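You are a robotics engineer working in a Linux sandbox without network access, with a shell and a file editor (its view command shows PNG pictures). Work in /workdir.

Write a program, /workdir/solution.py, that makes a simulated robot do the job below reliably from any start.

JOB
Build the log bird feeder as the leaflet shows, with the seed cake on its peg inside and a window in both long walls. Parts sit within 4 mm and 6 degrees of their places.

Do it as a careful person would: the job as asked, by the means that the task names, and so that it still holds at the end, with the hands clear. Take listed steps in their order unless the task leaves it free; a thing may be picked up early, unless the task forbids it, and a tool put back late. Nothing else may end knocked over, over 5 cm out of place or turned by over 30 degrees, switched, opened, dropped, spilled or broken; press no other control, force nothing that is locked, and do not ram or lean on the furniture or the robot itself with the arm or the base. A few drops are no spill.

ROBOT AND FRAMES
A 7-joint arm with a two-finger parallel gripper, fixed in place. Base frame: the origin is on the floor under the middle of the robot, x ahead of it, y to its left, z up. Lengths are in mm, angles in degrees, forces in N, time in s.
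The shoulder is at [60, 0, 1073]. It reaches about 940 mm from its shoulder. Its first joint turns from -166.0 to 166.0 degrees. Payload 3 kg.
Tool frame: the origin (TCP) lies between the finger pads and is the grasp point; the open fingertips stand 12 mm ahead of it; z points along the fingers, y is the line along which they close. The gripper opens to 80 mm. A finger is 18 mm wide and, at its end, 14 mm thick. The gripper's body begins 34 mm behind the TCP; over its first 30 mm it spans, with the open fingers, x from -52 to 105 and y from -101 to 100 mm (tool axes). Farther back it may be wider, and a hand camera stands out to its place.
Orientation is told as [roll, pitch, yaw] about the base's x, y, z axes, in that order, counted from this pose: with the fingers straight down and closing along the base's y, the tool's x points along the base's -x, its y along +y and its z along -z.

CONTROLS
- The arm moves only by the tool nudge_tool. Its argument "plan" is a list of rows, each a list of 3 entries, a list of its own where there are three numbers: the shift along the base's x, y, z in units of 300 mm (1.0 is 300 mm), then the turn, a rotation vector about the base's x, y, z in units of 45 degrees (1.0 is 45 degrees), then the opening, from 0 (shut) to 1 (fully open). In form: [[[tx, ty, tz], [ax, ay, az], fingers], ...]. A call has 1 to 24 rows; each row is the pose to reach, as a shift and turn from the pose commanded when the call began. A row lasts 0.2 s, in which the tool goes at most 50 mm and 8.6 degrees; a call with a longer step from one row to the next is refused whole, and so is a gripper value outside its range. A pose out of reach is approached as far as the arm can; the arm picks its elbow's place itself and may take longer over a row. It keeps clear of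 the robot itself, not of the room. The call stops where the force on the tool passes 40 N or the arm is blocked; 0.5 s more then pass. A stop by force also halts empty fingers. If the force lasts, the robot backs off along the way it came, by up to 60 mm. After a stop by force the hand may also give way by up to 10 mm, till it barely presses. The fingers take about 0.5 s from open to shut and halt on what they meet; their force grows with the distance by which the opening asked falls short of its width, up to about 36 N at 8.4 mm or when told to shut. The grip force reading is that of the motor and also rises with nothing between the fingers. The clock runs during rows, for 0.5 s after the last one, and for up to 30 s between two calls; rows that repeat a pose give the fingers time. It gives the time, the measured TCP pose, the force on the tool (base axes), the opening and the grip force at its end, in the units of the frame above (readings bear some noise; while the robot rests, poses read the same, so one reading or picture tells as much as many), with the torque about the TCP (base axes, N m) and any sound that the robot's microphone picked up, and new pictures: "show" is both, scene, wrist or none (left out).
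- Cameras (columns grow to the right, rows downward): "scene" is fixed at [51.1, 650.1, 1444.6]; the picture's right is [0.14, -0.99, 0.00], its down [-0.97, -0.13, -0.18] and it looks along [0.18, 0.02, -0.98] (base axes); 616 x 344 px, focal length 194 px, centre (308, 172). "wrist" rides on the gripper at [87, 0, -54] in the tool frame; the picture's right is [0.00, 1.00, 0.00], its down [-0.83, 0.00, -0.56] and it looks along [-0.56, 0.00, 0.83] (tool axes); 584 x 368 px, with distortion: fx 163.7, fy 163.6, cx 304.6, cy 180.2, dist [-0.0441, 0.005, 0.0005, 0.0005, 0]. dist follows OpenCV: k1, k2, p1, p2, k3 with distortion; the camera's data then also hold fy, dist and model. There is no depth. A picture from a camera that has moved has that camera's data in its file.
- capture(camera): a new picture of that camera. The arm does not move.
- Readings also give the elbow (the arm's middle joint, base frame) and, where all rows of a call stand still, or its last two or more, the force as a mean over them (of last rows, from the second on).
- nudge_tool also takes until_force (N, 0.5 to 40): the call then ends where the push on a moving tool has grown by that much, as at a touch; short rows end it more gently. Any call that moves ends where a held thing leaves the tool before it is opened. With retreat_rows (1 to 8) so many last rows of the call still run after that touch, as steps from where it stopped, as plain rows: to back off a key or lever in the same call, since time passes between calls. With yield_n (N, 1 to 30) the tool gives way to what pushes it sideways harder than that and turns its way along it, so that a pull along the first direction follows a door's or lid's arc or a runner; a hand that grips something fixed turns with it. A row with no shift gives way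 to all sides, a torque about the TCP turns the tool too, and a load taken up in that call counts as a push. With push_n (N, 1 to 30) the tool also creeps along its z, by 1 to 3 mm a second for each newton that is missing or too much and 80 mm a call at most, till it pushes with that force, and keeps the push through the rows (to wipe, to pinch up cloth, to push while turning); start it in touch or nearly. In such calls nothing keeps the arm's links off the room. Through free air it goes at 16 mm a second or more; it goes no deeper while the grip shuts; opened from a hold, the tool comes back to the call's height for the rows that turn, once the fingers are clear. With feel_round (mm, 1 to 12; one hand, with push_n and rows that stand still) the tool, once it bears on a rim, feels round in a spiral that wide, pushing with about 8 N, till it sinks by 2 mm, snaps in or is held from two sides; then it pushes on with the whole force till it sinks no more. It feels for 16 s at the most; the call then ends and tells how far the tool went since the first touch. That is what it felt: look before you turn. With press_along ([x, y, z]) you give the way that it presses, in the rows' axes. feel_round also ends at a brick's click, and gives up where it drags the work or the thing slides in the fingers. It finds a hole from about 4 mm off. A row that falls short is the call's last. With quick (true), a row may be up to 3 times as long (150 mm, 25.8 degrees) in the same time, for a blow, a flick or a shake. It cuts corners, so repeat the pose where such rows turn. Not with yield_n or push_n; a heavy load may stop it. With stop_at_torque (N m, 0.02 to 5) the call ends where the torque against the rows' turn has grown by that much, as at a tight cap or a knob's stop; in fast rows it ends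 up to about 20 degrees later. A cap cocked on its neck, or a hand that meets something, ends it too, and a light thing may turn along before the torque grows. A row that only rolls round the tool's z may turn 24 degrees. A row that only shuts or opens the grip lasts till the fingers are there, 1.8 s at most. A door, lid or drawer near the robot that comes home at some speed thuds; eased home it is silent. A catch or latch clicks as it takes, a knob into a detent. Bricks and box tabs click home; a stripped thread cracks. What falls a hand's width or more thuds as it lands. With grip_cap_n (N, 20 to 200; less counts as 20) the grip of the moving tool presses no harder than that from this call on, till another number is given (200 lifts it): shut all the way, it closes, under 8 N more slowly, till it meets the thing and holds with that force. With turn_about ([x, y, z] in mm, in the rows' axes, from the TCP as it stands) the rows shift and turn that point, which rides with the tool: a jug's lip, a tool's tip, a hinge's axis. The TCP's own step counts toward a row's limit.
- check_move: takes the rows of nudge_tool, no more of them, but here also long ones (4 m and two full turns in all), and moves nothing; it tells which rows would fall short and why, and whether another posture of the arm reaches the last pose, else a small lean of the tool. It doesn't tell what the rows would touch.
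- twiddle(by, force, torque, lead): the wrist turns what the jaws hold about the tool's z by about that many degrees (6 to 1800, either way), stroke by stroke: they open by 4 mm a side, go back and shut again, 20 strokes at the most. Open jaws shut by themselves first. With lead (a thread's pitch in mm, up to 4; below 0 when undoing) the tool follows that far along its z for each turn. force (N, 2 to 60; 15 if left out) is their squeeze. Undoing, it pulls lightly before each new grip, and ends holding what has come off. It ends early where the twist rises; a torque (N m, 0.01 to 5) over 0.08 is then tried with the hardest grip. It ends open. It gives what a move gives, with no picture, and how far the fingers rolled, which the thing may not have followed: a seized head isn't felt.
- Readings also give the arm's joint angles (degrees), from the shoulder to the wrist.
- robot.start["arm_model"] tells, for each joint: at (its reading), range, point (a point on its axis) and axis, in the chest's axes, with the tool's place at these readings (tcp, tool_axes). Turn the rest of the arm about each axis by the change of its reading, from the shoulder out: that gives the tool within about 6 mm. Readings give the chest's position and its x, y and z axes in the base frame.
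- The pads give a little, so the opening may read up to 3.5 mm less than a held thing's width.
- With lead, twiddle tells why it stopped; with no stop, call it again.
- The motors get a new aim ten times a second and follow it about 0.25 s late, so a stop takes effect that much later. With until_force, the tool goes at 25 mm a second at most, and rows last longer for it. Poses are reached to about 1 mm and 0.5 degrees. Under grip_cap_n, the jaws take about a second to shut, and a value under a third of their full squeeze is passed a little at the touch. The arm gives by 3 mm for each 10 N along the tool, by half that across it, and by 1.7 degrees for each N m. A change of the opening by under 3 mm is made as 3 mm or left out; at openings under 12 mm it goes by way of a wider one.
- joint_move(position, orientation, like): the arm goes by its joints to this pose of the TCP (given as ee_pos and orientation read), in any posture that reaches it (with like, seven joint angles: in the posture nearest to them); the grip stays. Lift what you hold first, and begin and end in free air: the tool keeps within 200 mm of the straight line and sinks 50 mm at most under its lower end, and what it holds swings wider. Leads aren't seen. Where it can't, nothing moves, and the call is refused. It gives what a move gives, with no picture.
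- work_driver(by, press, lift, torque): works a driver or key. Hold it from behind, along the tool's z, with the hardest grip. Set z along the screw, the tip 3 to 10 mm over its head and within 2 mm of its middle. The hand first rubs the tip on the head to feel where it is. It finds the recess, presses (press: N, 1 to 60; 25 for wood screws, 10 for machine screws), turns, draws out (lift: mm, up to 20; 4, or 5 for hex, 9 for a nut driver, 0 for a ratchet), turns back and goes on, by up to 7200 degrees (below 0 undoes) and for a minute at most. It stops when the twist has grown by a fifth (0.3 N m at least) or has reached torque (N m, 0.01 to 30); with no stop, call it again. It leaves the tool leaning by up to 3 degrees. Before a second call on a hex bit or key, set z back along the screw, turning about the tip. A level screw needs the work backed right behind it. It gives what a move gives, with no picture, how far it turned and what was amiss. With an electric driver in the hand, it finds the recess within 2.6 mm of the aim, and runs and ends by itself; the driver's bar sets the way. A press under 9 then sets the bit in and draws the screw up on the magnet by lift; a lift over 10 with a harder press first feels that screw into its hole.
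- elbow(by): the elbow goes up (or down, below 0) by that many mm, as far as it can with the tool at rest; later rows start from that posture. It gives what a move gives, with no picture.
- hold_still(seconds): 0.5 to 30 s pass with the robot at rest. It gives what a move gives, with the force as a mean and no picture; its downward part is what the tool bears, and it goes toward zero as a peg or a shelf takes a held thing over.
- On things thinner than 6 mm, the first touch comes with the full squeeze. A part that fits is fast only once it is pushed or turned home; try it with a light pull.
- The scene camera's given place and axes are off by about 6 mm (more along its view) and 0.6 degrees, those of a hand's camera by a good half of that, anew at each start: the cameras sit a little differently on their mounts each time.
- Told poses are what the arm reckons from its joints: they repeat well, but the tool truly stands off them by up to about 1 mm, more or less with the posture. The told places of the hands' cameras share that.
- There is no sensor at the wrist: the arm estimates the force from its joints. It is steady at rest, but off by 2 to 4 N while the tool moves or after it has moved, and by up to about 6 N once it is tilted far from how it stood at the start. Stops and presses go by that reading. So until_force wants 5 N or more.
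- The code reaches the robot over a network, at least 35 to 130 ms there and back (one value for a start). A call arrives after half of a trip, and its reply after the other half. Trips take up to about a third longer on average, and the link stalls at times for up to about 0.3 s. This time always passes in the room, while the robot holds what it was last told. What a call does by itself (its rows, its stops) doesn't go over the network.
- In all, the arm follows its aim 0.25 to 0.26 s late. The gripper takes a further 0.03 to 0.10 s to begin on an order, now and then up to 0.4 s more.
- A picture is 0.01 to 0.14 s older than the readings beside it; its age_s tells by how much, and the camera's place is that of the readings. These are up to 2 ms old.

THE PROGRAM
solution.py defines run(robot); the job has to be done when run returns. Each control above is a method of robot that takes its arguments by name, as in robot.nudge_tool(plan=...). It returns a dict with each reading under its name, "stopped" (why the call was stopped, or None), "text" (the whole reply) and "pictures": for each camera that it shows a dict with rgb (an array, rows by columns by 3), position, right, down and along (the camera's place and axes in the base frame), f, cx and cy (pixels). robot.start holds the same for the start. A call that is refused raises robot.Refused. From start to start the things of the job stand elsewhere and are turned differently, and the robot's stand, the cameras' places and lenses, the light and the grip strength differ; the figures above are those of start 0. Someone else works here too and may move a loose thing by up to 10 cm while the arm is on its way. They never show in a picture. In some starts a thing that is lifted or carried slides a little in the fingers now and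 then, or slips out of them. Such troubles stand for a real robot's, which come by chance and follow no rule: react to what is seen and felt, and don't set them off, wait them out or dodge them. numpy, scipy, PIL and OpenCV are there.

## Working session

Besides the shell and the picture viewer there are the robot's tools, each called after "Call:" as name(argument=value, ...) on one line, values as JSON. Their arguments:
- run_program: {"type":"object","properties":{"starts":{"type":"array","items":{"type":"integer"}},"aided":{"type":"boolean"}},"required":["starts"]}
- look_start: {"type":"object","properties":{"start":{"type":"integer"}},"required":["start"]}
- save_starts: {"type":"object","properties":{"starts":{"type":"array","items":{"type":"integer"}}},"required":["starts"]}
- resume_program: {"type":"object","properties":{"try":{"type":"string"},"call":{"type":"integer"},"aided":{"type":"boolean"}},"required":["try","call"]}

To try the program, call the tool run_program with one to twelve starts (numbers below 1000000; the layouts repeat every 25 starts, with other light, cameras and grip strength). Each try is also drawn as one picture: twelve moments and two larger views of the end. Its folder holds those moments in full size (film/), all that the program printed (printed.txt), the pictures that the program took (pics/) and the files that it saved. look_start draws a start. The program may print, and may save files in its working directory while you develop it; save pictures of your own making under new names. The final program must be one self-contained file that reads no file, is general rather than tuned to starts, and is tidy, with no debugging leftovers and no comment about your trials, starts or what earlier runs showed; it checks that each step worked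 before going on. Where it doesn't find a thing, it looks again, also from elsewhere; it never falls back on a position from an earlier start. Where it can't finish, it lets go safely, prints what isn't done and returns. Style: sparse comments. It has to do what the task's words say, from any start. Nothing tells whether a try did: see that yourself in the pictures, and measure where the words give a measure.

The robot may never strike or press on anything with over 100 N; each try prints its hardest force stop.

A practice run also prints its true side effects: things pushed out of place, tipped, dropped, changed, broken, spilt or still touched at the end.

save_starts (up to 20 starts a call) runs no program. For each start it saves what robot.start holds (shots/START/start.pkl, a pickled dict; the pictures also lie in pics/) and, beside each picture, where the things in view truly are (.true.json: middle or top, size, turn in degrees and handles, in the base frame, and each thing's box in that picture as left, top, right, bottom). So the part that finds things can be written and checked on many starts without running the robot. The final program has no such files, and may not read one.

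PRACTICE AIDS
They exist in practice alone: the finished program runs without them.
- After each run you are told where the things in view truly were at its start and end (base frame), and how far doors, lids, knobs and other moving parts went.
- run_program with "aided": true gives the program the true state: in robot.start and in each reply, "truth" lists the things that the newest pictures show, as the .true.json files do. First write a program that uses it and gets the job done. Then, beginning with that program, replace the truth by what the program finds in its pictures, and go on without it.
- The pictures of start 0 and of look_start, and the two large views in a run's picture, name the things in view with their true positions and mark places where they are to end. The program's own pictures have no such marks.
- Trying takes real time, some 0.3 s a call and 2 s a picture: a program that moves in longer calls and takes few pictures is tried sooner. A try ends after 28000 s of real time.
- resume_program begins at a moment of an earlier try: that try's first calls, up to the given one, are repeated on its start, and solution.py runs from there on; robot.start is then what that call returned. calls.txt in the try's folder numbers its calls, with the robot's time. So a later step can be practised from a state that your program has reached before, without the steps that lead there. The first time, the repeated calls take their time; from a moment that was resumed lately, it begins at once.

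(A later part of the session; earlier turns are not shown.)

View /tmp/around.png

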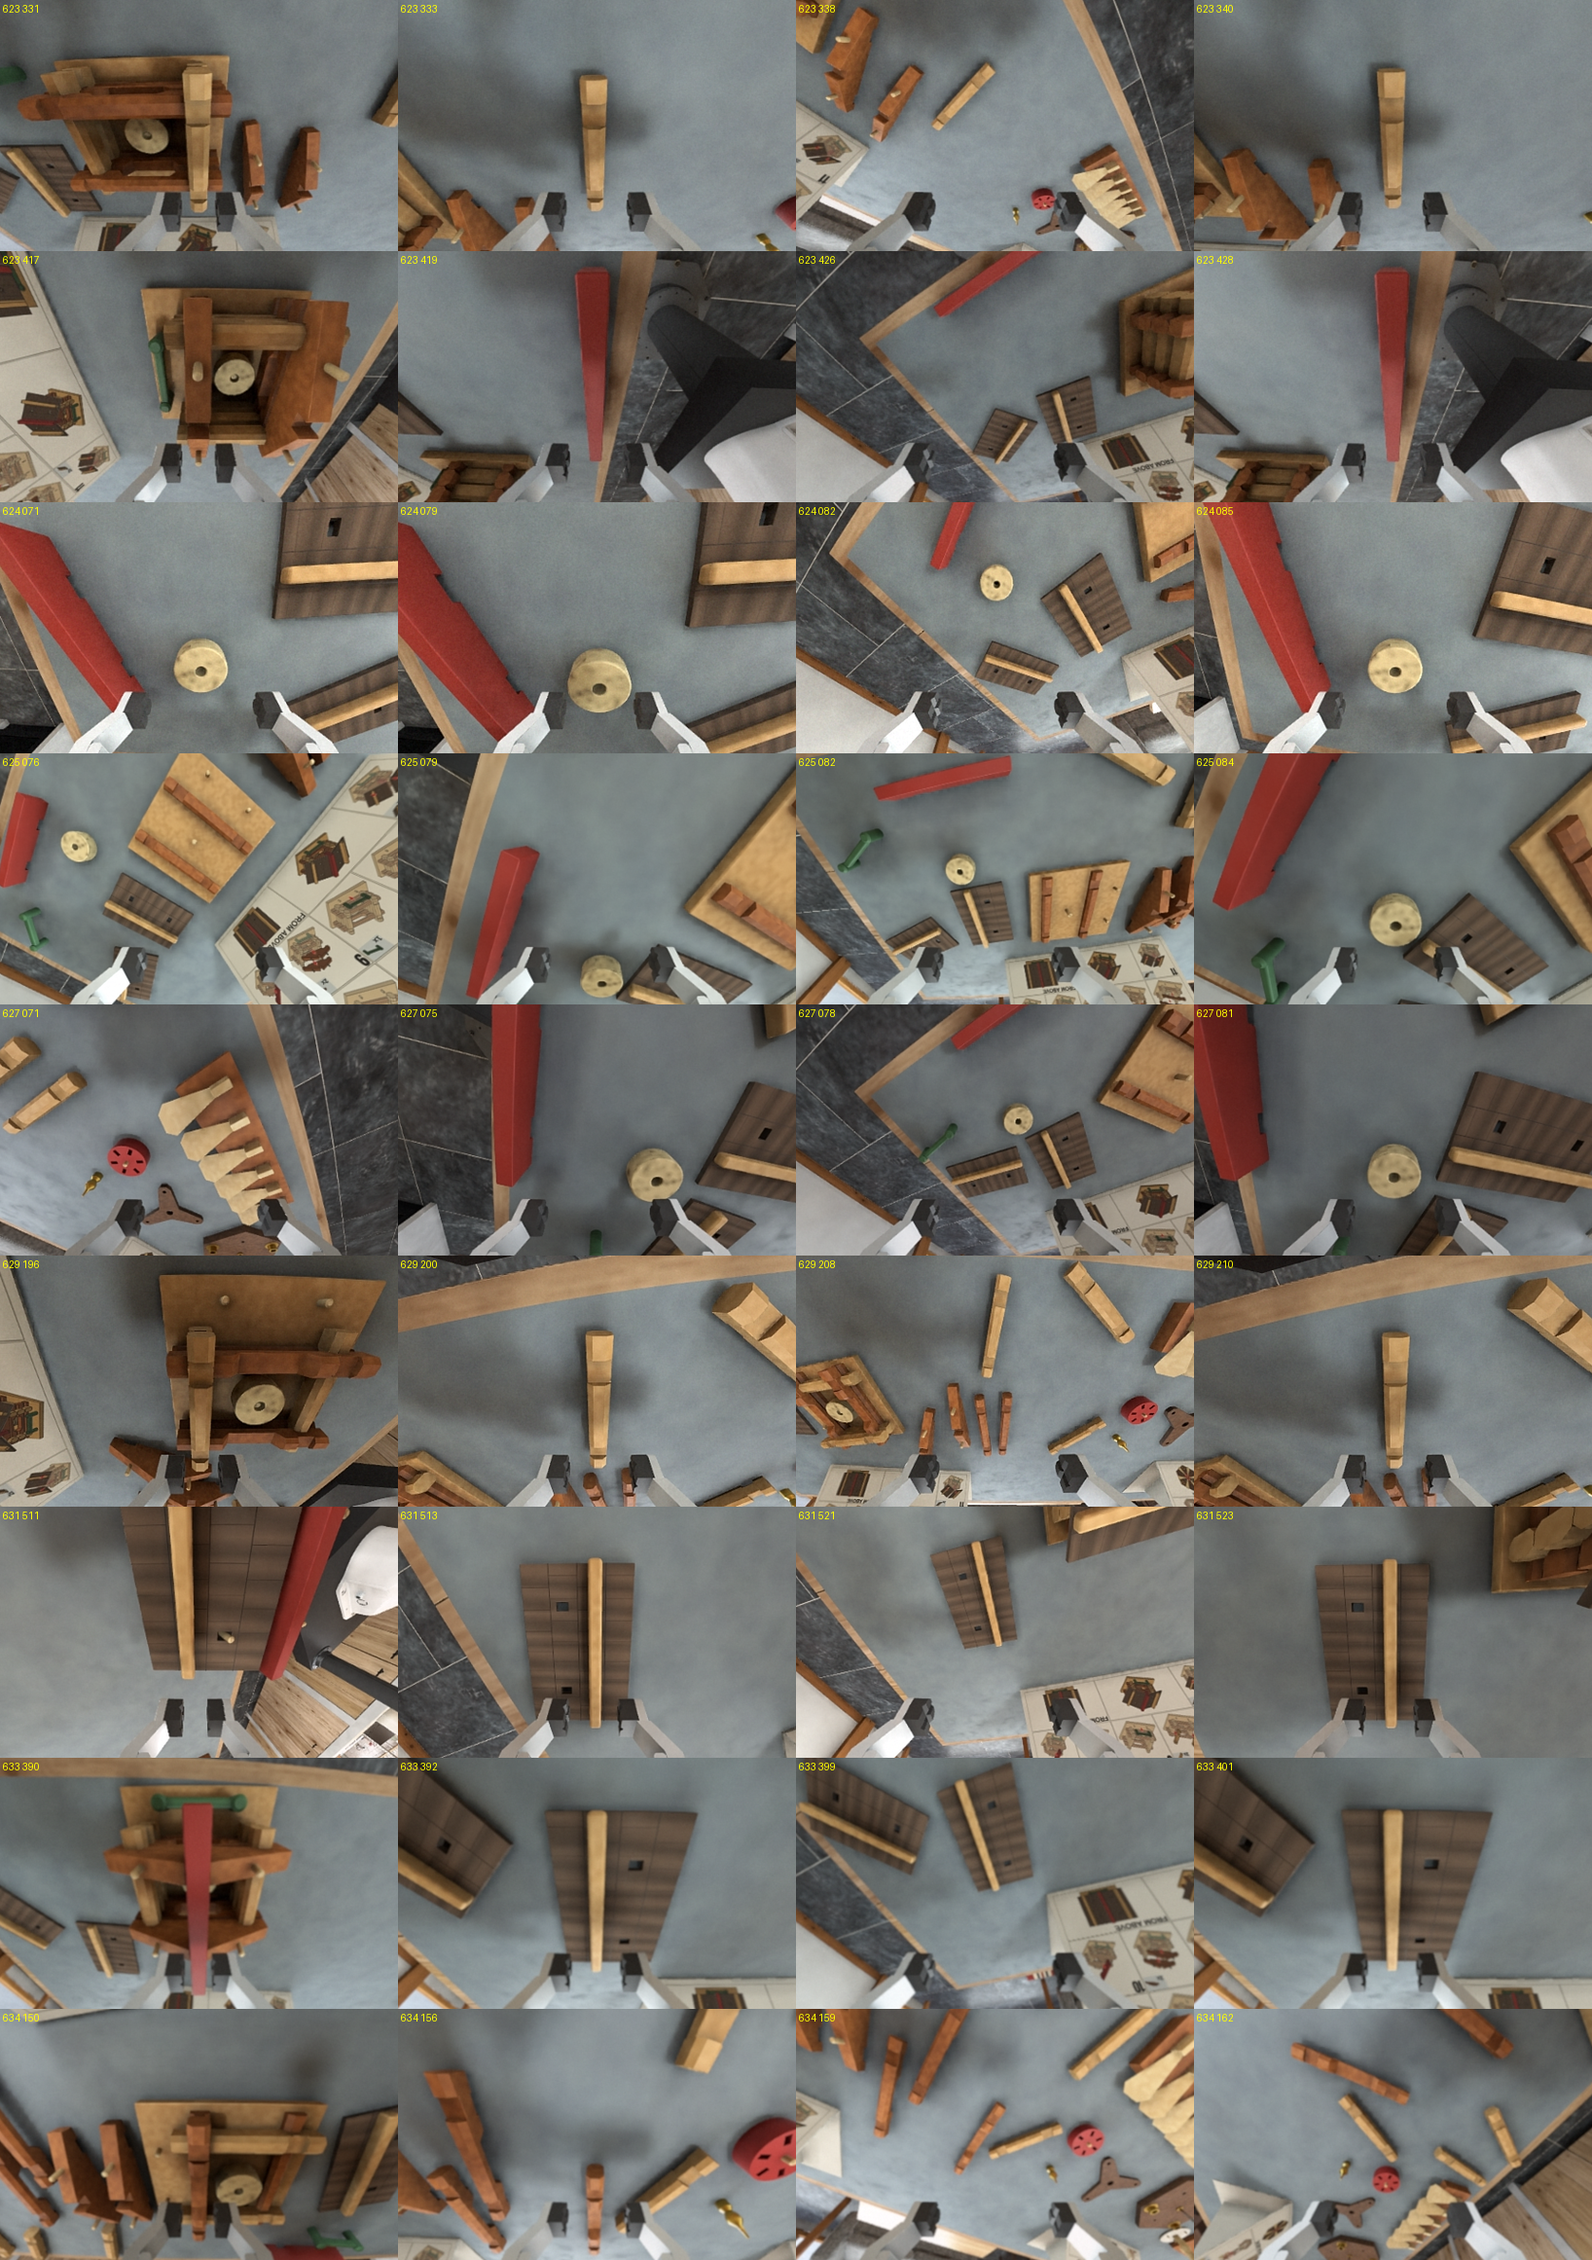

